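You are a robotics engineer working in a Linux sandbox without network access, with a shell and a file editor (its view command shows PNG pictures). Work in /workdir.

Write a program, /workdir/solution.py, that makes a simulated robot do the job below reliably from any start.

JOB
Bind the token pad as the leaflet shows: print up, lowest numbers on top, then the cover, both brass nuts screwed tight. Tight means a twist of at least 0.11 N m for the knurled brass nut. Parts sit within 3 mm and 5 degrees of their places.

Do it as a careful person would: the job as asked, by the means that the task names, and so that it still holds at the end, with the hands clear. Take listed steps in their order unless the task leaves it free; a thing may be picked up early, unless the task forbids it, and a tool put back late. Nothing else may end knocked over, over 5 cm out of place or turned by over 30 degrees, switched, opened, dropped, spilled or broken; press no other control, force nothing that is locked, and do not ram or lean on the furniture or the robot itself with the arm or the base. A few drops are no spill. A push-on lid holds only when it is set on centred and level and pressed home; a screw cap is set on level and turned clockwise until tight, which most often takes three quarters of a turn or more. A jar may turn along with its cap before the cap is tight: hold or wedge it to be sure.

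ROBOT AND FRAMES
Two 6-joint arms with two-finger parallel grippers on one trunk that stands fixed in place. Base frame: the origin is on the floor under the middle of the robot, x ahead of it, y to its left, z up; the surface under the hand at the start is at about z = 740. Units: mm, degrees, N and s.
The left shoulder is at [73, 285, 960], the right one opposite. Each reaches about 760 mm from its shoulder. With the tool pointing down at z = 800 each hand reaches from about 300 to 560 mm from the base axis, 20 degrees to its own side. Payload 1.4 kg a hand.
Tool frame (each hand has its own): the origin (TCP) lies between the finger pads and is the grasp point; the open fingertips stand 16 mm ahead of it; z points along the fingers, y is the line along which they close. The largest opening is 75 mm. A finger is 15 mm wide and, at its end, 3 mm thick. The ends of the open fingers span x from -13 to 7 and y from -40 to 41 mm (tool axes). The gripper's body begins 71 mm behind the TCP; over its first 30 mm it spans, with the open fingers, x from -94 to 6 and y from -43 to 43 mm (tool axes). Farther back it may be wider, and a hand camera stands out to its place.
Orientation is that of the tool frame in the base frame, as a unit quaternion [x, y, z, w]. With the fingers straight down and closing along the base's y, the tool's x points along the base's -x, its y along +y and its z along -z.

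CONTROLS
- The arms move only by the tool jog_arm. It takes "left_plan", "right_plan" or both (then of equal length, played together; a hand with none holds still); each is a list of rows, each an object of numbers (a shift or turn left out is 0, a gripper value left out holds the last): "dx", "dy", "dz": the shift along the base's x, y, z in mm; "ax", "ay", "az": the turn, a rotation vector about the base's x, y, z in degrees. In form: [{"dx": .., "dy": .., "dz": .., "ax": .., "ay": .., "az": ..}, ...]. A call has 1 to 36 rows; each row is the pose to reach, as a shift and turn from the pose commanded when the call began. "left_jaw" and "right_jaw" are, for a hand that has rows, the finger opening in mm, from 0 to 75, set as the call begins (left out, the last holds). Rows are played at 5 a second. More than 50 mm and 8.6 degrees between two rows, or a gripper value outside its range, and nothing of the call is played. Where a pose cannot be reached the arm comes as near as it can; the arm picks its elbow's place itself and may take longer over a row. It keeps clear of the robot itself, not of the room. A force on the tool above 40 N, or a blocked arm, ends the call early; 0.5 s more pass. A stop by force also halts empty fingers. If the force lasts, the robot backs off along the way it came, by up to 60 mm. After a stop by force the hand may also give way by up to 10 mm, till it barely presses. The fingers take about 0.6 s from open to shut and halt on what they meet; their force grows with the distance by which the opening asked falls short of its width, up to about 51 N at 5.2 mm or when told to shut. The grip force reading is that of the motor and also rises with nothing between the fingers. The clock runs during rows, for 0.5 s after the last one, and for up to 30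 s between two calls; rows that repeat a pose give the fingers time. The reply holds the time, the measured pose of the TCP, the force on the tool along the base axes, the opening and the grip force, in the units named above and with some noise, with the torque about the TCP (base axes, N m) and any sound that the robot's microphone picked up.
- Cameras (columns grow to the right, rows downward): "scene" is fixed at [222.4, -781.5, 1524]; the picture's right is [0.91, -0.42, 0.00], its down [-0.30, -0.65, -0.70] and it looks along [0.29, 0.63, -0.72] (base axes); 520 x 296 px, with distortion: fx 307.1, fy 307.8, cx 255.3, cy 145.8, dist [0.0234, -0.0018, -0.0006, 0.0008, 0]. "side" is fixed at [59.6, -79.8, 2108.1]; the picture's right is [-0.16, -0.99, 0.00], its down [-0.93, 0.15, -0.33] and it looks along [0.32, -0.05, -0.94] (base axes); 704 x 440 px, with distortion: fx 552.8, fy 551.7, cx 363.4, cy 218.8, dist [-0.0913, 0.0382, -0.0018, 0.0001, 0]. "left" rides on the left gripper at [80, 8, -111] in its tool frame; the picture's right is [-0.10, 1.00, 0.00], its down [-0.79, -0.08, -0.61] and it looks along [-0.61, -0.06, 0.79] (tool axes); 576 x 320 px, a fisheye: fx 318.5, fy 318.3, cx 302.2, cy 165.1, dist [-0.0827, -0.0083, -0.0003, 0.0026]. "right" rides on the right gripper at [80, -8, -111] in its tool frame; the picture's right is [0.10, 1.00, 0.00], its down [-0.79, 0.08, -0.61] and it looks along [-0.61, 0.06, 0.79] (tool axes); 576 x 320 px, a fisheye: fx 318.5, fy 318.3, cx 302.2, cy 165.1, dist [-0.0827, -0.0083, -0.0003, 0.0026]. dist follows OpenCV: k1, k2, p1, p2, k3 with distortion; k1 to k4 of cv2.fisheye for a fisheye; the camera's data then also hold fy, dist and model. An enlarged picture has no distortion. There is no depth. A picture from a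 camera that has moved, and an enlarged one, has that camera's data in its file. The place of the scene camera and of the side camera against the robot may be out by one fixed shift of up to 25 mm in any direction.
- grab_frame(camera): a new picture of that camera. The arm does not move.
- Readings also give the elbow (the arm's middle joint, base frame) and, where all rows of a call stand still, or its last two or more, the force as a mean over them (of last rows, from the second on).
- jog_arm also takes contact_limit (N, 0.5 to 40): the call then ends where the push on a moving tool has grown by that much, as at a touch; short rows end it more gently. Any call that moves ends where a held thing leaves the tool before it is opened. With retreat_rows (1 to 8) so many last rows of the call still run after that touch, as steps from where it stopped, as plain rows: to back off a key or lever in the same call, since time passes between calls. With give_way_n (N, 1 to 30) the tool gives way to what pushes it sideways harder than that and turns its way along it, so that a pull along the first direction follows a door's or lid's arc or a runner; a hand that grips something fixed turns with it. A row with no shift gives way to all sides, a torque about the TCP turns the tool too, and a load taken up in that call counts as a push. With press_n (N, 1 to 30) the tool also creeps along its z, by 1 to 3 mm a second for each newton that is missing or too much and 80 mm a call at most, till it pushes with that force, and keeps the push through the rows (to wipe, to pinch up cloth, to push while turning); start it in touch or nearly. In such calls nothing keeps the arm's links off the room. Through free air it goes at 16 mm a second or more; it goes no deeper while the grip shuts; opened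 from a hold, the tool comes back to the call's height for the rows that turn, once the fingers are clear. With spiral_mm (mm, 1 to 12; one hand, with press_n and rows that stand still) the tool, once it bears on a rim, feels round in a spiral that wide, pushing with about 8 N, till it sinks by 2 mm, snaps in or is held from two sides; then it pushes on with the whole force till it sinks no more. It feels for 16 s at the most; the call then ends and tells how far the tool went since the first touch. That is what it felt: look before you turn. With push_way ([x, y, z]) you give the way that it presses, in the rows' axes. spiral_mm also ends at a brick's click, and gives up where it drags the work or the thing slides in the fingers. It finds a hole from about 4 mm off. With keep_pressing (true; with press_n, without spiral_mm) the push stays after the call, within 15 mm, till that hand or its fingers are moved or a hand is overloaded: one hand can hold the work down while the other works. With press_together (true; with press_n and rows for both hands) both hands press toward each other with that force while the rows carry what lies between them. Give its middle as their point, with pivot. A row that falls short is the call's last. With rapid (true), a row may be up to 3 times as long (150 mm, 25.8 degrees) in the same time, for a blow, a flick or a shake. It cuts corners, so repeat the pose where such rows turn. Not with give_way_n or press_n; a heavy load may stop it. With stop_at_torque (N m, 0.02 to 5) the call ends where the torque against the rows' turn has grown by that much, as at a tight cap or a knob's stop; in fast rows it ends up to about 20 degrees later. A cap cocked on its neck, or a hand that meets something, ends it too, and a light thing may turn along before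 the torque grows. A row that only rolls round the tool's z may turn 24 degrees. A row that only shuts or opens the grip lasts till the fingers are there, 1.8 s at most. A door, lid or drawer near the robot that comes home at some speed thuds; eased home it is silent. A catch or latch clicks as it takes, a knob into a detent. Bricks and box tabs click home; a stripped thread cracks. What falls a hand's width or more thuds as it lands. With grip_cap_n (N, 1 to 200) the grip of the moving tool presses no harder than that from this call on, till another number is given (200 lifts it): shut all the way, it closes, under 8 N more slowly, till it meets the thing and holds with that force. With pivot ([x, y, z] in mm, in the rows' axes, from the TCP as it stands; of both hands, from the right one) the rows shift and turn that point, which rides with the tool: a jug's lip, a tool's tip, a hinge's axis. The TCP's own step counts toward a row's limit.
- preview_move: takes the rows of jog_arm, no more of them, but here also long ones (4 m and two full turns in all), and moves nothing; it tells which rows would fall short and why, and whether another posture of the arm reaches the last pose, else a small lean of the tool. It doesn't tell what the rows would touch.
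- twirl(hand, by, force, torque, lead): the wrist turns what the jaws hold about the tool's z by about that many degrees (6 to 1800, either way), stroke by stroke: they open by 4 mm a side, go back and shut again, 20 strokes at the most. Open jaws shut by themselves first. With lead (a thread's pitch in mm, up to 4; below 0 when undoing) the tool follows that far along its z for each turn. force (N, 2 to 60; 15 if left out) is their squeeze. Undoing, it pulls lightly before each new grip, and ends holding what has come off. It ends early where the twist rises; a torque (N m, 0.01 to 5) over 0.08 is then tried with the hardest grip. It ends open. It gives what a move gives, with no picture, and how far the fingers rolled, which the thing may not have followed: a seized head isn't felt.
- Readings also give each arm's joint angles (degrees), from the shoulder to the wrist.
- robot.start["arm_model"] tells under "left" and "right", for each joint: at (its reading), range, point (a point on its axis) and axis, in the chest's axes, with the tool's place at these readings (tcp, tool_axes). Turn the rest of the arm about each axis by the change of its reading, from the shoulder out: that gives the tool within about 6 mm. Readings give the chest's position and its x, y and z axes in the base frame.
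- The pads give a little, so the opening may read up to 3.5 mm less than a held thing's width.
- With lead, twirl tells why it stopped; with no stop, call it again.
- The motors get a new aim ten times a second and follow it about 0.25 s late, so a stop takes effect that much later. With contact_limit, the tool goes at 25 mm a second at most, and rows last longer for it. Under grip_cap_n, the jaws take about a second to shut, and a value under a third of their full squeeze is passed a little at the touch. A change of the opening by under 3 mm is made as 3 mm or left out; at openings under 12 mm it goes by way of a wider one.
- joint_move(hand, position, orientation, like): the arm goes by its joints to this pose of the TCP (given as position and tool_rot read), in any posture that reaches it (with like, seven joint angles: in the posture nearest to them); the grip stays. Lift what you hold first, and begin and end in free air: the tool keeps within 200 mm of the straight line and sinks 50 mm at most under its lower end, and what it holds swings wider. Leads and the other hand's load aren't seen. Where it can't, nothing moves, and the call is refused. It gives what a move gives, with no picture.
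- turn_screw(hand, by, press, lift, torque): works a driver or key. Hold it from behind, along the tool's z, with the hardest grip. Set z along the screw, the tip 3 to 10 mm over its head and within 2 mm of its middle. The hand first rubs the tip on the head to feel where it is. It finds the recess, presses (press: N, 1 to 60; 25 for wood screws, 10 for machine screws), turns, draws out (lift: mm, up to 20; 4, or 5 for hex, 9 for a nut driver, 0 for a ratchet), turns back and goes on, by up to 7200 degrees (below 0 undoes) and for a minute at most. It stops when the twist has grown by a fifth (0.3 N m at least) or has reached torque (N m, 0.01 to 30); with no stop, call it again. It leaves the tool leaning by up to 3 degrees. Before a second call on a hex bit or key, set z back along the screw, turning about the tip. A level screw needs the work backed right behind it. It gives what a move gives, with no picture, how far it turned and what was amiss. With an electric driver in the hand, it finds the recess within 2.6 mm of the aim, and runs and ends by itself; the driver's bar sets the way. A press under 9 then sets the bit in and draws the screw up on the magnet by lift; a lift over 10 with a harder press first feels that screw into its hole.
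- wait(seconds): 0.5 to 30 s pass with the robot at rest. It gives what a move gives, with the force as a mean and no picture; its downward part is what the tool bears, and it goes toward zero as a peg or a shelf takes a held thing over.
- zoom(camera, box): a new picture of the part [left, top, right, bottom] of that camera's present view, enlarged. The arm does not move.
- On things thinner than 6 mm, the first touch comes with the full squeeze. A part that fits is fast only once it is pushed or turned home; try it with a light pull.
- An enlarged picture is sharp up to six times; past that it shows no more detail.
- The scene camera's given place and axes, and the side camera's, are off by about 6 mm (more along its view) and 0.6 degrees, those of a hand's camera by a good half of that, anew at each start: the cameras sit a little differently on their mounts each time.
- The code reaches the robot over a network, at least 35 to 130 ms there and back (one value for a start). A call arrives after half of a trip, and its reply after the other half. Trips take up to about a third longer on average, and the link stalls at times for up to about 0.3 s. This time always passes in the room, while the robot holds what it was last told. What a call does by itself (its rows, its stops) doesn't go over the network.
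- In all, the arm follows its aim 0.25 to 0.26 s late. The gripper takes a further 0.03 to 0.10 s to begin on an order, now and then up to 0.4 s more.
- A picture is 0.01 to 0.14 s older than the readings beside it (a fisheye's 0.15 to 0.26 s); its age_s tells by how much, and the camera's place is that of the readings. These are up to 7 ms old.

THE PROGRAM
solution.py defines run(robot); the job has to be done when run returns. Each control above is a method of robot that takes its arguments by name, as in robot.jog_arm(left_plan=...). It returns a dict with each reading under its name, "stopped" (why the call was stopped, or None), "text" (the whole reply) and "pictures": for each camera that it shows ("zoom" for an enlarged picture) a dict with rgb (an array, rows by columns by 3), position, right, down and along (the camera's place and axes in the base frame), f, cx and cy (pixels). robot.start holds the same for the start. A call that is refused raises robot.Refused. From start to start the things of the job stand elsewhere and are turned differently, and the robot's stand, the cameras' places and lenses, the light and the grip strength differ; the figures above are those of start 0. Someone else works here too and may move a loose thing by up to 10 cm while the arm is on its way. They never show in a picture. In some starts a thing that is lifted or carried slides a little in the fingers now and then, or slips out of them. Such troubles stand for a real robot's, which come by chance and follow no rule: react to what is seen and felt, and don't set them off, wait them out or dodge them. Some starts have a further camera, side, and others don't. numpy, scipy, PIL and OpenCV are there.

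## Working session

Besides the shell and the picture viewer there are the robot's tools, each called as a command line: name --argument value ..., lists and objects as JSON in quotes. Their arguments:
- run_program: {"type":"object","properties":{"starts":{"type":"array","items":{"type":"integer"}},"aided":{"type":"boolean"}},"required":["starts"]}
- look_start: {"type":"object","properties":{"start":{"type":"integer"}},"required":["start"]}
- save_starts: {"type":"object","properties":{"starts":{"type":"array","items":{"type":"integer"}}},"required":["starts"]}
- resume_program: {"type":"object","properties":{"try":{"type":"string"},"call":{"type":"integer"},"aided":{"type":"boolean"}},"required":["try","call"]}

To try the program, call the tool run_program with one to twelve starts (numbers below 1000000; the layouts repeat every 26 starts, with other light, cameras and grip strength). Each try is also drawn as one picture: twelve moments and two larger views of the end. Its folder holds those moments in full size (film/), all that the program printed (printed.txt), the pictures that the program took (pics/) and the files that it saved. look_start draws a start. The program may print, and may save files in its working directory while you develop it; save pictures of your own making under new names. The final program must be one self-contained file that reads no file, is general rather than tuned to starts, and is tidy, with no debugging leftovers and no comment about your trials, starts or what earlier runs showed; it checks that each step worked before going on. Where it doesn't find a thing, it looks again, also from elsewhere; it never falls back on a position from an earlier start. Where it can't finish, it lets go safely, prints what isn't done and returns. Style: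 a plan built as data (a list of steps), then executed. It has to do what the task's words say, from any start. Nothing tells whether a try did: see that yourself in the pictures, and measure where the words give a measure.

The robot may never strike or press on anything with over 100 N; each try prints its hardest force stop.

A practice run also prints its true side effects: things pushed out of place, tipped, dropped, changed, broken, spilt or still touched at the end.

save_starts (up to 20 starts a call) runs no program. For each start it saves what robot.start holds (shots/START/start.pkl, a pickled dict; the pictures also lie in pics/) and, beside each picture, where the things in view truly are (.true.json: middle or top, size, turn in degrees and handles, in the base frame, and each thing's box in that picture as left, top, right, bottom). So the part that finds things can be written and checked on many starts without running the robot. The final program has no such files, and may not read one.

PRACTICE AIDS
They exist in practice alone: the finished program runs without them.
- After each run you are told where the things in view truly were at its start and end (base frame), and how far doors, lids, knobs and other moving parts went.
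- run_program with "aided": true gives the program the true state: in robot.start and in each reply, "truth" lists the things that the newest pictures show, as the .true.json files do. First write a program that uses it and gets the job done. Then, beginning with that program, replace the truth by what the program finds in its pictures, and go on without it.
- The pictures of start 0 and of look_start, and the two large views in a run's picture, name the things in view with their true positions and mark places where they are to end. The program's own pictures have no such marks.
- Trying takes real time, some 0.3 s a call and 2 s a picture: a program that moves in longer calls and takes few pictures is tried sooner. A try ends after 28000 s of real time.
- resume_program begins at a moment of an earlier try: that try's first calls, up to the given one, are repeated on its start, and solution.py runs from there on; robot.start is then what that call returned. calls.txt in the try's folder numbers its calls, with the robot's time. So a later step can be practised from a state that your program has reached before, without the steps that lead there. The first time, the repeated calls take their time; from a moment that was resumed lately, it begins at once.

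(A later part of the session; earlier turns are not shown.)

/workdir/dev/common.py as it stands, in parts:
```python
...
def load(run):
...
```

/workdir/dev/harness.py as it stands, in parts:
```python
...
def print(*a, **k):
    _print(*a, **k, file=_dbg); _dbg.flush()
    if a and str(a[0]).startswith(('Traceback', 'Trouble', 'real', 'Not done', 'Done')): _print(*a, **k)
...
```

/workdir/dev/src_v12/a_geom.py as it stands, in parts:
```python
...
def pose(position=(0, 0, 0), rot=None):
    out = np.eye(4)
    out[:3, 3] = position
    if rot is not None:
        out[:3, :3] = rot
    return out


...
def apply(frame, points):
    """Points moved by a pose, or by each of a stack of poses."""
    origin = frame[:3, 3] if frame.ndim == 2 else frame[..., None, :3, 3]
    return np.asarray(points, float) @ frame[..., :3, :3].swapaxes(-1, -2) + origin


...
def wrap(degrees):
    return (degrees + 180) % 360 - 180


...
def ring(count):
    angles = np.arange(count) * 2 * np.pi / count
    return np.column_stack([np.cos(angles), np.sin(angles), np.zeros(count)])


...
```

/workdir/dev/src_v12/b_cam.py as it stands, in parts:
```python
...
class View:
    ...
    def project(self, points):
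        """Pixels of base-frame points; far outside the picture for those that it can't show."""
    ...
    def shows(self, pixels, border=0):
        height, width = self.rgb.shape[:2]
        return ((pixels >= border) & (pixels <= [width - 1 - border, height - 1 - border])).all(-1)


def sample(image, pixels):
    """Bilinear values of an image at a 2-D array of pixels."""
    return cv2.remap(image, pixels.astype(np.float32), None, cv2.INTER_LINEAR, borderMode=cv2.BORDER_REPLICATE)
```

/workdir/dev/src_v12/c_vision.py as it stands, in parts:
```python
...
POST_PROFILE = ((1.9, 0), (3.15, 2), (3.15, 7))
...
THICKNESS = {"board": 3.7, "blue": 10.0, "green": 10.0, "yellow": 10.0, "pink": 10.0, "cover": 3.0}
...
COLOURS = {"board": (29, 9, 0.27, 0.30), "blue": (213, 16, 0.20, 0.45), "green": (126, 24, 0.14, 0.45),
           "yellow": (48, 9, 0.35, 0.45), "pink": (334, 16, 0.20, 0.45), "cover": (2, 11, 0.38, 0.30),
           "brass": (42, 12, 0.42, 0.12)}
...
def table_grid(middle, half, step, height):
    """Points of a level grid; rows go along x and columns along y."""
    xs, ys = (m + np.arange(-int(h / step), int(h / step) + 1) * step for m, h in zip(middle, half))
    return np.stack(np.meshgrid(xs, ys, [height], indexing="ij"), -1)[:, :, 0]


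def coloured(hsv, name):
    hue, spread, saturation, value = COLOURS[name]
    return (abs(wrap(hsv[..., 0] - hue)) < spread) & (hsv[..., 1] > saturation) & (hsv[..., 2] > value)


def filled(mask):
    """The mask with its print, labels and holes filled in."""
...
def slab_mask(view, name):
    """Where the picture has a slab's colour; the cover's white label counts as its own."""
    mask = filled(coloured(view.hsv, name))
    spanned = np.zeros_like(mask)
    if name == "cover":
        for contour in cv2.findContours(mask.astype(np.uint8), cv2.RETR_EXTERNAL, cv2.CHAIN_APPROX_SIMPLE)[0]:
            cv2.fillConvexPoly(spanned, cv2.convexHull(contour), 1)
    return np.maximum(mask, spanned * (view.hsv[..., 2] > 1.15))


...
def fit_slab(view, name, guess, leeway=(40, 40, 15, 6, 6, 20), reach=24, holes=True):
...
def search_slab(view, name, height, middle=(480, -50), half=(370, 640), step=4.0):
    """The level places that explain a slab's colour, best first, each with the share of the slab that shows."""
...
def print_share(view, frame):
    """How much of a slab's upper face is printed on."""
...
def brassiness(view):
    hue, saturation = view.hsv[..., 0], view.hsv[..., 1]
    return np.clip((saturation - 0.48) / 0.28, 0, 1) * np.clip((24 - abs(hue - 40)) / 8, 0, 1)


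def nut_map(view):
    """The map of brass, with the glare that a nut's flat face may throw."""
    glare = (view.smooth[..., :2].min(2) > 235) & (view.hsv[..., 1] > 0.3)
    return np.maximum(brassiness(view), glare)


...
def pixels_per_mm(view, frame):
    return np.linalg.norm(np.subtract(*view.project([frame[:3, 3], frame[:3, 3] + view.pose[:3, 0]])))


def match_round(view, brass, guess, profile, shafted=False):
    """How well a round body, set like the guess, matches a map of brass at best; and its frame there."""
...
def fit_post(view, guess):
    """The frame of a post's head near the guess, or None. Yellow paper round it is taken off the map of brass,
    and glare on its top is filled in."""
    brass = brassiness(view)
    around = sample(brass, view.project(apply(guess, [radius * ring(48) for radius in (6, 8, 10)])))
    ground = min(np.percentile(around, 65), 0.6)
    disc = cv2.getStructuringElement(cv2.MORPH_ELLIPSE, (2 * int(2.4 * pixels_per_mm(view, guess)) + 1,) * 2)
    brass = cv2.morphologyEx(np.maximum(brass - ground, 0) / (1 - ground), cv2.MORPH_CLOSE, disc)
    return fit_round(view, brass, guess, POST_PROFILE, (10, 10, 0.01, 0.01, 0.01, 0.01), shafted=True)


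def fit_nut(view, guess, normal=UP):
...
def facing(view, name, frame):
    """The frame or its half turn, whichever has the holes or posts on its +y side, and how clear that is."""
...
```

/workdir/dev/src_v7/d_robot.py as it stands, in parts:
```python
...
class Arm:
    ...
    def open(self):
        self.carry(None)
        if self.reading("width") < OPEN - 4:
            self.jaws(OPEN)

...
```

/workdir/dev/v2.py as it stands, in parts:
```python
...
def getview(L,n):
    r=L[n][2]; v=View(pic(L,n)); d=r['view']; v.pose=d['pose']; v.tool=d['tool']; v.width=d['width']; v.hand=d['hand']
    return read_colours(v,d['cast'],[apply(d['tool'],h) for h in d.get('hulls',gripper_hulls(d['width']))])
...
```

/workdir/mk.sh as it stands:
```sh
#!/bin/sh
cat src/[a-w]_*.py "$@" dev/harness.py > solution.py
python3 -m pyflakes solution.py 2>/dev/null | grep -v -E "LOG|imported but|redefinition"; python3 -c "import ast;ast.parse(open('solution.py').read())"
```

```bash
cd /workdir/dev && cat t_glare.py t_heads.py common.py | head -120; python3 - <<'P'
from v2 import *
L=load('083_start115')
for n,pts in ((277,[(300,300),(250,400),(320,200),(200,400)]),(224,[(260,200),(250,320)]),(220,[(250,200),(230,280)])):
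    v=getview(L,n); print(n,v.cast)
    for x,y in pts: print('  ',v.smooth[y-6:y+6,x-6:x+6].reshape(-1,3).max(0), np.median(v.hsv[y-6:y+6,x-6:x+6].reshape(-1,3),0))
    print('  table',v.smooth[60,60], v.hsv[60,60])
L=load('083_start111')
v=getview(L,173); print(v.cast)
for x in range(240,325,5): print(x,v.smooth[265,x],v.hsv[265,x], brassiness(v)[265,x])
P
```

```text
from v2 import *
import glob
for run,ns in (('055_start53',[378,381]),('055_start55',[316,361])):
    L=load(run)
    for n in ns:
        v=getview(L,n); h,w=v.rgb.shape[:2]
        sub=cv2.blur(v.rgb.sum(2),(21,21))[h//2-50:h//2+50,w//2-50:w//2+50]; y,x=np.unravel_index(sub.argmax(),sub.shape); y+=h//2-50; x+=w//2-50
        print(run,n,v.smooth[y,x].round(),v.hsv[y,x].round(2))
for d in sorted(glob.glob('../runs/055*')):
    run=d.split('/')[-1]; L=load(run); out=[]
    for n,(a,k,r) in enumerate(L):
        if n and r.get('rounds') and len(r['marks'][0])>30:
            try: v=getview(L,n)
            except Exception as e: continue
            F=v.pose@r['rounds'][0]; px=v.project(apply(F,7*ring(24)))[None]
            ok=(sample(v.free,px)>0)[0]
            if ok.sum()<6: continue
            hsv=np.median(sample(v.hsv,px)[0][ok],0); out.append((n,*hsv,*np.median(sample(v.smooth,px)[0][ok],0),np.median(sample(brassiness(v),px)[0][ok])))
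    out=np.array(out); print(run,len(out)); print(out[np.argsort(out[:,2])[:2]].round(2))
# refit all post-head sightings of some runs with the present code and compare with the logged fit
from v2 import *
import glob,re
G['debug_round']=lambda view,frame,t,score,found,err: info.update(score=score,found=found,err=np.median(abs(err)) if len(err) else 9)
info={}
for d in sorted(glob.glob(f'../runs/{sys.argv[1]}*')):
    run=d.split('/')[-1]; L=load(run); out=[]
    for n,(a,k,r) in enumerate(L):
        if n and r.get('rounds'):
            F=r['view']['pose']@r['rounds'][0]
            if abs(F[2,3]-795)>1.2 or len(r['marks'][0])>26: continue
            v=getview(L,n); guess=pose(F[:3,3])
            f=G['fit_post'](v,guess)
            out.append((n,*((f-F)[:2,3] if f is not None else (9,9)),info['score'],info['found'],info['err']))
    out=np.array(out); np.set_printoptions(suppress=True,precision=2,linewidth=150)
    print(run,len(out),'score',np.percentile(out[:,3],[0,50]),'err',np.percentile(out[:,5],[50,100])); print(out[np.hypot(out[:,1],out[:,2])>0.15])
import pickle, json, glob, os, sys
def lib(*names):
    g={}
    for n in names: exec(compile(open(f'/workdir/src/{n}.py').read(),f'src/{n}.py','exec'),g)
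    return g
def shot(s):
    d=pickle.load(open(f'/workdir/shots/{s}/start.pkl','rb'))
    T={}
    for f in glob.glob(f'/workdir/shots/{s}/pics/*.true.json'):
        for t in json.load(open(f))['things']: T[(t['name'],tuple(t['centre']))]=t
    return d,list(T.values())
def load(run):
    import cv2
    d=glob.glob(f'/workdir/runs/{run}*')[0]
    L=pickle.load(open(d+'/log.pkl','rb'))
    files=sorted([f for f in glob.glob(d+'/pics/*.png') if not os.path.basename(f).startswith('000_')], key=lambda f:int(os.path.basename(f).split('_')[0]))
    ps=[p for n,k,r in L[1:] for c,p in r.get('pictures',{}).items()]
    if len(ps)!=len(files): print('picture count differs',len(ps),len(files))
    for p,f in zip(ps[::-1],files[::-1]): p['file']=f
    for c,p in L[0][2]['pictures'].items(): p['file']=d+f'/pics/000_{c}.png'
    return L
def pic(L,n,cam=None):
    import cv2
    ps=L[n][2]['pictures']; p=dict(ps[cam] if cam else list(ps.values())[0])
    p['rgb']=cv2.imread(p['file'])[:,:,::-1].copy()
    return p
277 [1.0187173  1.0362363  0.94605976]
   [254.99779 254.9979  145.701  ] [57.434013    0.39810592  1.5235367 ]
   [254.99974 254.99783 154.96834] [57.334633    0.37200296  1.5239823 ]
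   [254.99712 254.99783 155.84477] [55.76672     0.39909166  1.415134  ]
   [254.99998 254.96832 159.9751 ] [48.86238     0.36860102  1.492204  ]
  table [192.2612  195.11511 178.18779] [3.5241736e+02 2.3133496e-03 1.1502240e+00]
224 [1.0187173  1.0362363  0.94605976]
   [254.99037 253.98738 167.41788] [38.655533    0.42308357  1.4998332 ]
   [254.99254 254.98282 153.36995] [49.886612    0.39104056  1.534356  ]
  table [202.04596 206.1097  188.25151] [1.8761227e+02 3.2721628e-03 1.2556790e+00]
220 [1.0187173  1.0362363  0.94605976]
   [254.99788 254.99779 163.45688] [56.737106    0.32807517  1.4206483 ]
   [254.99977 254.996   169.3254 ] [56.322945    0.30942833  1.4213274 ]
  table [210.77197 213.48192 194.77171] [8.2074718e+00 4.9425848e-03 1.1769016e+00]
[1.0042706 1.0248482 0.9680356]
240 [162.9459   134.49695   47.975838] [43.48591     0.69455105  1.0086567 ] 0.76625377
245 [160.00568  130.58916   43.713306] [43.234077    0.71657515  0.9904563 ] 0.8449113
250 [166.30109  135.95863   42.879303] [43.71044     0.73250717  1.0294257 ] 0.90181136
255 [154.12242  123.781944  35.900608] [43.148647    0.75834507  0.95403814] 0.99408954
260 [160.56877 130.19234  40.79517] [43.260124   0.7364232  0.9939419] 0.9157972
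265 [152.79373 122.06792  38.4803 ] [42.36419    0.7387282  0.9458134] 0.9240294
270 [152.97069  121.21307   34.230476] [42.53444    0.7678523  0.9469088] 1.0
275 [254.67828 253.30655 130.0569 ] [56.76443    0.4702134  1.5764922] 0.0
280 [254.61455 254.45549 134.58408] [57.251186    0.45163476  1.5760977 ] 0.0
285 [254.94824 254.99794 135.0518 ] [57.350945    0.45044923  1.5781633 ] 0.0
290 [254.8484  254.61835 133.46686] [57.245804    0.45668593  1.5775453 ] 0.0
295 [254.66777 254.71194 132.1615 ] [57.412296    0.46161813  1.5764271 ] 0.0
300 [254.87325 254.70457 132.13863] [57.308987    0.46214527  1.5776991 ] 0.0
305 [254.04796 253.77522 130.31087] [57.29012    0.4678619  1.5725905] 0.0
310 [254.77174 254.80583 130.47006] [57.446568    0.46872538  1.5770707 ] 0.0
315 [187.89929 179.94908 133.66475] [45.90728     0.26200882  1.1631215 ] 0.0
320 [170.4496  170.62762 161.40363] [3.5550046e+02 1.9055307e-02 1.0551056e+00] 0.0
```

```bash
cd /workdir/dev && cat > t_clip.py <<'P'
from v2 import *
import glob
from multiprocessing import Pool
def one(d):
    run=d.split('/')[-1]
    try: L=load(run)
    except Exception: return []
    out=[]; cnt={}
    for n,(a,k,r) in enumerate(L):
        if n and r.get('fits') and len(r['fits'])==1 and n<160:
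            name,F=r['fits'][0]
            key=(name,r['view']['hand']); cnt[key]=cnt.get(key,0)+1
            if cnt[key]>2: continue
            try: v=getview(L,n)
            except Exception: continue
            px=v.project(apply(v.pose@F,table_grid((0,0),(70,24),2,0)))
            ok=v.shows(px)&(sample(v.free,px)>0)
            if ok.sum()<300: continue
            rgb=sample(v.smooth,px)[ok]; hsv=sample(v.hsv,px.round())[ok]
            b=rgb.sum(1); sel=(b>np.percentile(b,50))&(b<=np.percentile(b,90)) if name!='cover' else (b<np.percentile(b,50))&(b>np.percentile(b,20))
            if not sel.any(): continue
            h0=COLOURS[name][0]
            out.append((run,n,name,h0+np.median(wrap(hsv[sel,0]-h0)),*np.median(hsv[sel,1:],0),*np.median(rgb[sel],0),coloured(hsv[sel],name).mean(),*v.cast))
    return out
if __name__=='__main__':
    ds=[d for d in sorted(glob.glob('../runs/0[3-8]*')) if os.path.exists(d+'/log.pkl') and os.path.exists(d+'/ck_parts0.pkl')]
    print(len(ds))
    with Pool(4) as p: R=sum(p.map(one,ds),[])
    pickle.dump(R,open('/tmp/clip.pkl','wb'))
    np.set_printoptions(suppress=True,precision=2,linewidth=170)
    for name in THICKNESS:
        rows=[r for r in R if r[2]==name]; A=np.array([r[3:] for r in rows])
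        clip=A[:,3:6].max(1)>250
        print(name,len(A),'clipped',clip.sum(),'hue',np.percentile(A[~clip,0],[1,50,99]),'sat',np.percentile(A[~clip,1],[1,50,99]),'val',np.percentile(A[~clip,2],[1,50,99]))
        for i in np.argsort(A[:,6])[:5]: print('   ',rows[i][:2],A[i])
P
nproc; time python3 t_clip.py 2>&1 | grep -v "picture count"
```

```text
2
86
board 187 clipped 0 hue [28.93 30.03 32.35] sat [0.39 0.43 0.45] val [0.93 0.97 1.02]
    ('064_start65', 57) [ 29.7    0.44   0.95 100.54  78.99  55.69   0.99   1.     1.01   0.99]
    ('056_start51', 78) [30.36  0.45  1.   96.98 72.07 44.75  0.99  1.07  1.03  0.9 ]
    ('070_start89', 21) [ 30.81   0.43   0.98 132.09  99.21  63.36   1.     1.07   1.02   0.9 ]
    ('055_start54', 84) [ 30.43   0.43   0.98 104.55  83.09  54.92   1.     1.03   1.03   0.94]
    ('055_start57', 59) [ 31.     0.43   0.97 124.68  95.48  62.66   1.     1.06   1.02   0.93]
blue 165 clipped 1 hue [211.63 212.91 214.13] sat [0.35 0.39 0.42] val [1.48 1.87 2.  ]
    ('083_start115', 119) [212.12   0.35   1.66 170.18 206.06 221.45   0.97   1.06   1.03   0.91]
    ('070_start89', 129) [212.84   0.39   1.58 115.21 142.36 164.89   0.97   1.04   1.03   0.94]
    ('064_start59', 157) [212.15   0.39   1.74 114.94 152.83 194.28   0.98   0.98   1.01   1.01]
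    ('056_start48', 144) [213.07   0.43   1.71 103.31 136.04 165.32   0.98   1.03   1.02   0.95]
    ('055_start57', 121) [212.89   0.43   1.31  88.55 114.62 136.18   0.98   1.06   1.02   0.93]
green 153 clipped 2 hue [122.45 127.62 133.42] sat [0.23 0.25 0.27] val [1.49 1.58 1.71]
    ('083_start111', 19) [124.35   0.24   1.53 157.11 205.89 150.62   0.97   1.02   1.02   0.96]
    ('055_start57', 23) [128.1    0.25   1.65 111.31 149.09 107.94   0.98   1.02   1.03   0.95]
    ('083_start110', 32) [124.84   0.25   1.57 121.16 167.49 131.19   0.98   0.97   1.01   1.02]
    ('056_start49', 29) [122.45   0.24   1.49 125.05 172.94 131.96   0.98   0.97   1.02   1.01]
    ('064_start58', 63) [124.4    0.25   1.58 148.14 192.78 141.22   0.98   1.03   1.01   0.96]
yellow 167 clipped 4 hue [44.8  47.08 48.42] sat [0.55 0.57 0.6 ] val [1.79 1.93 2.09]
    ('064_start60', 14) [ 47.21   0.57   1.94 216.25 183.06  84.53   0.99   1.04   1.01   0.95]
    ('055_start54', 12) [ 46.21   0.59   1.98 167.57 154.23  67.18   0.99   0.98   1.05   0.97]
    ('056_start51', 19) [ 46.53   0.6    1.99 204.92 173.4   71.76   0.99   1.05   1.03   0.92]
    ('070_start85', 72) [ 45.93   0.59   2.07 200.85 174.21  79.45   0.99   1.01   1.02   0.97]
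    ('070_start85', 79) [ 45.6    0.6    2.02 192.08 165.66  74.83   0.99   1.01   1.02   0.97]
pink 102 clipped 1 hue [332.59 336.52 340.24] sat [0.34 0.36 0.38] val [1.75 1.92 2.04]
    ('055_start52', 75) [332.84   0.37   1.91 143.3   89.58 102.71   1.     1.04   1.03   0.93]
    ('055_start53', 24) [337.24   0.35   1.96 218.32 143.85 159.92   1.     1.02   1.03   0.95]
    ('055_start53', 30) [336.52   0.35   1.92 217.41 142.   159.59   1.     1.02   1.03   0.95]
    ('055_start53', 69) [338.05   0.35   1.88 232.78 150.58 168.03   1.     1.03   1.02   0.95]
    ('055_start53', 74) [336.72   0.34   1.89 243.58 159.13 178.28   1.     1.03   1.02   0.95]
cover 158 clipped 0 hue [1.74 2.61 3.09] sat [0.65 0.69 0.72] val [1.16 1.27 1.33]
    ('064_start68', 66) [  2.53   0.69   1.21 133.77  45.86  37.44   0.98   1.03   1.04   0.92]
    ('055_start57', 73) [  3.11   0.7    1.27 134.62  43.28  35.44   0.98   1.06   1.02   0.93]
    ('070_start90', 39) [  2.5    0.66   1.27 128.34  46.31  38.77   0.99   1.04   1.03   0.93]
    ('055_start57', 25) [  2.89   0.71   1.28 120.1   39.53  32.58   0.99   1.02   1.03   0.95]
    ('070_start89', 39) [  2.85   0.69   1.15 147.11  48.09  38.83   0.99   1.07   1.02   0.9 ]
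real	0m9.652s
user	0m16.649s
sys	0m1.430s
```

```bash
cd /workdir && python3 - <<'P'
from dev.sub import sub
sub('src/c_vision.py',('''def coloured(hsv, name):
    hue, spread, saturation, value = COLOURS[name]
    return''','''def coloured(hsv, name, burnt=False):
    """Where the pixels have that colour; burnt ones are paler and off in hue."""
    hue, spread, saturation, value = COLOURS[name]
    spread, saturation = spread + 20 * burnt, saturation * (1 - 0.45 * burnt)
    return'''),('''    mask = filled(coloured(view.hsv, name))
    spanned''','''    mask = filled(coloured(view.hsv, name, (view.smooth.max(2) > 248) & (view.smooth.min(2) < 240)))
    spanned'''),('''    """The frame of a post's head near the guess, or None. Yellow paper round it is taken off the map of brass,
    and glare on its top is filled in."""
    brass = brassiness(view)
    around = sample(brass, view.project(apply(guess, [radius * ring(48) for radius in (6, 8, 10)])))
    ground = min(np.percentile(around, 65), 0.6)
    disc = cv2.getStructuringElement(cv2.MORPH_ELLIPSE, (2 * int(2.4 * pixels_per_mm(view, guess)) + 1,) * 2)
    brass = cv2.morphologyEx(np.maximum(brass - ground, 0) / (1 - ground), cv2.MORPH_CLOSE, disc)
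''','''    """The frame of a post's head near the guess, or None. Yellow paper round it is taken off the map of brass,
    and glare counts as brass if the head matches better for it."""
    around = view.project(apply(guess, [radius * ring(48) for radius in (6, 8, 10)]))
    disc = cv2.getStructuringElement(cv2.MORPH_ELLIPSE, (2 * int(2.4 * pixels_per_mm(view, guess)) + 1,) * 2)
    maps = []
    for brass in (brassiness(view), nut_map(view)):
        ground = min(np.percentile(sample(brass, around), 65), 0.6)
        maps.append(cv2.morphologyEx(np.maximum(brass - ground, 0) / (1 - ground), cv2.MORPH_CLOSE, disc))
    brass = max(maps, key=lambda brass: match_round(view, brass, guess, POST_PROFILE, shafted=True)[0])
'''))
P
cd dev; time python3 t_heads.py 083 2>&1 | grep -v "^\[\]" | cut -c1-120; python3 - <<'P'
from v2 import *
L=load('083_start115')
for n in range(209,330):
    r=L[n][2]
    if r.get('view'):
        v=getview(L,n); pl=search_slab(v,'yellow',750)
        pl=[p for p in pl if np.hypot(p[0][0,3]-436,p[0][1,3]-141)<40]
        if pl:
            f=fit_slab(v,'yellow',pl[0][0],(60,60,30,6,6,20),48); fr,cl=facing(v,'yellow',f.frame); f=fit_slab(v,'yellow',fr,(60,60,30,6,6,20),8)
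            print(n,round(pl[0][1],2),f.good,f.support.round(2),f.frame[:3,3].round(1),round(cl,2),round(print_share(v,f.frame),2))
P
```

```text
083_start106 27 score [0.83 0.9 ] err [0.06 0.13]
083_start107 30 score [0.73 0.89] err [0.08 0.16]
[[282.    -0.15   0.17   0.86   1.     0.16]]
083_start108 27 score [0.85 0.89] err [0.07 0.17]
083_start109 30 score [0.8 0.9] err [0.06 0.12]
083_start110 29 score [0.79 0.89] err [0.06 0.14]
083_start111 39 score [0.77 0.9 ] err [0.07 0.2 ]
[[167.    -0.72   3.75   0.88   1.     0.08]
 [173.    -0.47   3.28   0.9    1.     0.2 ]
 [179.    -0.29   3.7    0.9    1.     0.1 ]
 [185.    -0.81   3.04   0.91   1.     0.1 ]
 [217.    -1.01   2.95   0.87   1.     0.1 ]
 [230.    -0.53   3.51   0.89   1.     0.17]
 [366.    -0.07  -0.25   0.91   1.     0.17]]
083_start112 30 score [0.82 0.89] err [0.06 0.13]
[[146.     0.12  -0.1    0.9    1.     0.07]]
083_start113 28 score [0.79 0.91] err [0.06 0.09]
[[309.    31.21 -21.34   0.91   1.     0.04]]
083_start114 27 score [0.68 0.9 ] err [0.08 0.16]
083_start115 33 score [0.84 0.88] err [0.06 0.11]
083_start116 28 score [0.82 0.91] err [0.06 0.1 ]
083_start117 27 score [0.82 0.89] err [0.06 0.19]
212 0.8 False [0.33 1.   0.34 1.   1.   0.  ] [435.4 141.4 750.3] 0.94 0.03
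213 0.81 True [0.54 1.   0.43 1.   1.   0.  ] [435.7 141.5 750.2] 0.58 0.13
216 0.96 False [0.88 0.96 0.93 0.98 1.   1.  ] [434.3 141.9 751.8] 0.94 0.04
219 0.79 False [0.92 0.   0.77 0.84 0.   1.  ] [433.  141.9 753.3] 0.73 0.08
220 0.96 True [0.96 1.   1.   0.98 1.   1.  ] [434.1 141.5 752.3] 0.86 0.06
223 0.92 True [0.79 1.   0.98 1.   1.   1.  ] [435.3 141.3 750.8] 0.75 0.07
224 0.93 True [1. 1. 1. 1. 1. 1.] [435.5 141.4 750.7] 0.64 0.13
230 0.31 False [1.   0.   0.18 0.34 0.   0.62] [431.9 134.8 754.4] 1.0 0.02
233 0.8 False [0.   1.   0.45 0.8  0.56 0.  ] [434.8 139.1 751.2] 1.0 0.01
236 0.94 True [1.   0.96 0.55 0.95 0.62 0.69] [435.3 139.7 750.1] 1.0 0.01
239 0.77 False [0.96 0.   0.43 0.75 0.   0.62] [432.7 136.6 752.8] 1.0 0.01
245 0.77 False [0.42 1.   0.39 1.   1.   0.  ] [434.6 142.3 751.9] 1.0 0.01
248 0.92 False [0.92 0.92 0.75 0.98 0.12 1.  ] [433.5 141.8 752.8] 0.97 0.03
251 0.79 False [0.92 0.   0.8  0.86 0.   1.  ] [433.2 141.7 752.8] 0.76 0.08
252 0.96 True [0.96 1.   1.   0.98 1.   1.  ] [434.4 141.3 751.8] 0.81 0.07
255 0.91 True [0.88 1.   1.   1.   1.   1.  ] [435.3 141.2 751.1] 0.83 0.06
264 0.82 False [0.   1.   0.48 0.8  0.62 0.  ] [434.6 138.9 751.1] 1.0 0.01
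267 0.94 True [1.   1.   0.55 0.95 0.62 0.62] [435.  139.8 749.8] 1.0 0.01
270 0.77 False [0.92 0.   0.45 0.75 0.   0.62] [433.2 136.7 753. ] 1.0 0.01
276 0.77 False [0.38 1.   0.36 1.   1.   0.  ] [435.2 141.6 750.7] 0.97 0.02
277 0.81 True [0.5  1.   0.45 1.   1.   0.  ] [436.  141.5 750.1] 0.58 0.14
280 0.97 False [0.92 1.   0.91 0.98 1.   1.  ] [434.3 141.8 751.8] 0.89 0.04
283 0.82 False [0.83 0.   0.82 0.89 0.   0.94] [434.1 141.7 752.4] 0.67 0.1
284 0.96 True [0.92 1.   1.   0.98 1.   1.  ] [434.6 141.6 751.7] 0.78 0.09
287 0.91 True [0.83 1.   0.98 1.   1.   1.  ] [435.5 141.2 751.3] 0.81 0.06
293 0.31 False [1.   0.   0.18 0.34 0.   0.62] [431.4 134.  754.7] 0.89 0.02
296 0.81 False [0.   1.   0.52 0.8  0.56 0.  ] [431.8 134.9 755.6] 0.65 0.01
299 0.94 True [1.   1.   0.55 0.95 0.69 0.62] [435.  139.9 749.7] 1.0 0.01
302 0.75 False [0.96 0.   0.48 0.75 0.   0.62] [433.4 137.5 752.4] 1.0 0.01
308 0.76 False [0.29 1.   0.34 0.98 1.   0.  ] [435.6 141.4 750.3] 0.92 0.03
311 0.97 False [0.92 0.96 0.98 0.98 1.   1.  ] [434.  142.  752.1] 0.97 0.03
314 0.81 False [0.83 0.   0.8  0.86 0.   1.  ] [433.9 141.8 752.2] 0.64 0.1
315 0.96 True [0.96 1.   1.   0.98 1.   1.  ] [434.2 141.7 751.9] 0.83 0.07
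318 0.92 True [0.79 1.   1.   1.   1.   1.  ] [435.6 141.4 751.1] 0.86 0.06
319 0.94 True [1. 1. 1. 1. 1. 1.] [436.1 141.3 750.4] 0.61 0.14
322 0.95 True [1. 1. 1. 1. 1. 1.] [435.6 141.2 750.1] 0.61 0.14
325 0.94 True [1. 1. 1. 1. 1. 1.] [435.9 141.3 749.8] 0.58 0.14
real	1m4.344s
user	1m0.413s
sys	0m4.156s
```

```bash
cd /workdir/dev && python3 v2.py 083_start113 3 0.6 1 309 310 && cp t.png t1.png; python3 v2.py 083_start111 3 0.6 1 217 230 366; grep -E "^(21[5-9]|22[0-9]|23[0-9]|24[0-4]) (round|posts|close|RESULT)" ../runs/083_start111/dbg.txt | cut -c1-150; python3 -c "
import cv2,numpy as np
a,b=cv2.imread('t1.png'),cv2.imread('t.png'); cv2.imwrite('t.png',np.vstack([a,b]))"
```

```text
217 round [ 377.7  -216.15  795.  ] tilt 0.0 score 0.75 found 0.84 err 0.279
218 round [ 474.27 -178.08  795.  ] tilt 0.0 score 0.92 found 1.0 err 0.042
230 round [ 377.02 -216.86  795.  ] tilt 0.0 score 0.75 found 0.8 err 0.34
231 round [ 474.1  -178.11  795.  ] tilt 0.0 score 0.9 found 1.0 err 0.059
236 round [ 376.27 -213.37  795.  ] tilt 0.0 score 0.85 found 1.0 err 0.074
237 round [ 473.71 -178.34  795.  ] tilt 0.0 score 0.9 found 1.0 err 0.068
237 posts 103.54105551390467 [ 0.01  0.64 -0.65]
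240 round [ 375.96 -212.93  794.35] tilt 0.0 score 0.89 found 1.0 err 0.047
240 close [-0.22 -0.2  -0.  ] [ 10.31 -29.07   0.05] [ 0.05  0.39 -0.92]Traceback (most recent call last):
  File "/workdir/dev/v2.py", line 17, in <module>
    v=getview(L,n); im=(255*(v.rgb[:,:,::-1]/255.)**(1/g)).astype(np.uint8).copy()
  File "/workdir/dev/v2.py", line 5, in getview
    r=L[n][2]; v=View(pic(L,n)); d=r['view']; v.pose=d['pose']; v.tool=d['tool']; v.width=d['width']; v.hand=d['hand']
                      ~~~^^^^^
  File "/workdir/dev/common.py", line 24, in pic
    ps=L[n][2]['pictures']; p=dict(ps[cam] if cam else list(ps.values())[0])
                                                       ~~~~~~~~~~~~~~~~~^^^
IndexError: list index out of range
```

View /workdir/dev/t.png

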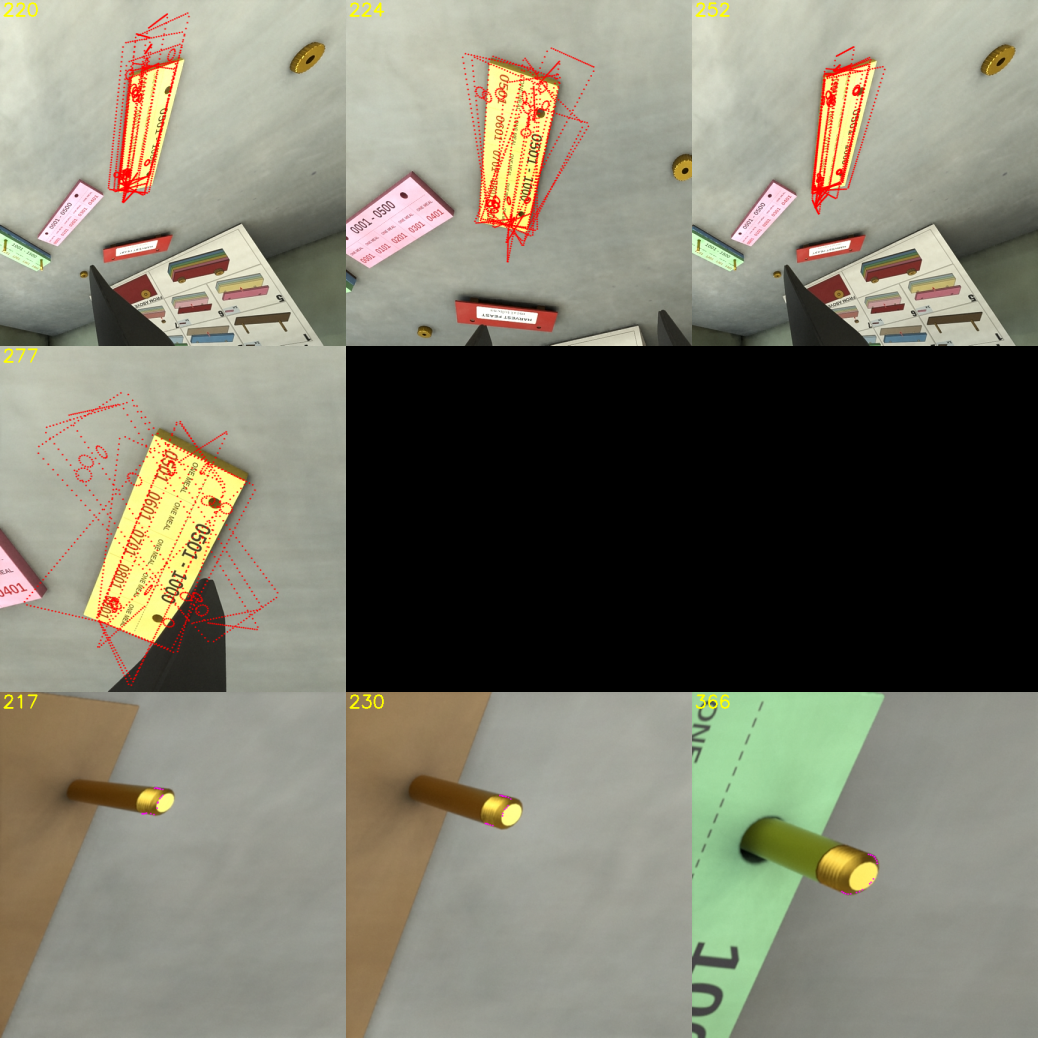

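```bash
cd /workdir/dev && python3 v2.py 083_start113 3 0.6 1 305-312; grep -E "^(30[3-9]|31[0-5]) " ../runs/083_start113/dbg.txt | cut -c1-150
```

```text
303 fit yellow True [1.   1.   1.   1.   0.5  0.69] [338.75  -6.7  774.49] 39.42 tilt 0.39 [6.   0.53 0.16]
303 cal left yellow False [ -25.53  115.22    0.09   -0.34   -0.11 -163.51] 311338.0
303 cal left yellow True [-0.   -0.    0.79 -0.14  0.37 -0.  ] 1.0
303 seat yellow [0.96 0.4 ] 0.3289317837182919 True
303 seat yellow [0.96 0.4 ] 0.3289317837182919 True
303 seat yellow [0.96 0.4 ] 0.3289317837182919 True
307 fit yellow True [1.   1.   1.   1.   0.75 0.62] [338.64  -6.26 774.1 ] 39.37 tilt 0.09 [6.   0.58 0.17]
307 cal right yellow False [-0.19  0.41  0.4  -0.07  0.05 -0.04] 0.3
308 round [288.   -25.39 795.  ] tilt 0.0 score 0.9 found 1.0 err 0.054
309 round [337.09  62.09 795.  ] tilt 0.0 score 0.88 found 0.56 err 0.23
309 unseen yellow [1]
312 fit yellow True [1.   1.   1.   1.   0.38 0.62] [338.75  -5.82 773.75] 39.44 tilt 0.47 [6.   0.56 0.17]
312 cal right yellow False [0.01 0.59 0.05 0.47 0.09 0.06] 0.7
313 round [368.46  40.9  795.  ] tilt 0.0 score 0.93 found 1.0 err 0.053
313 unseen yellow []
314 CHECKPOINT yellow4 314
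```

View /workdir/dev/t.png

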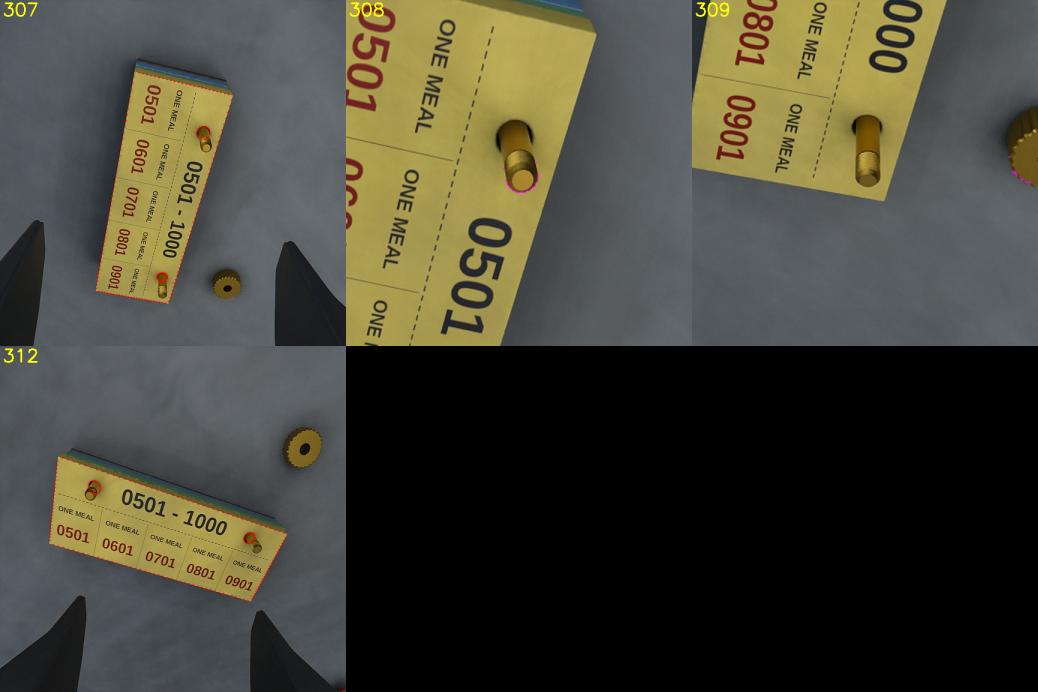

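```bash
cd /workdir && cp -r src dev/src_v13 && python3 dev/final.py && cp solution.py dev/final_v3.py && ./mk.sh
```

```text
unused ['run']
lines 2227 long []
```

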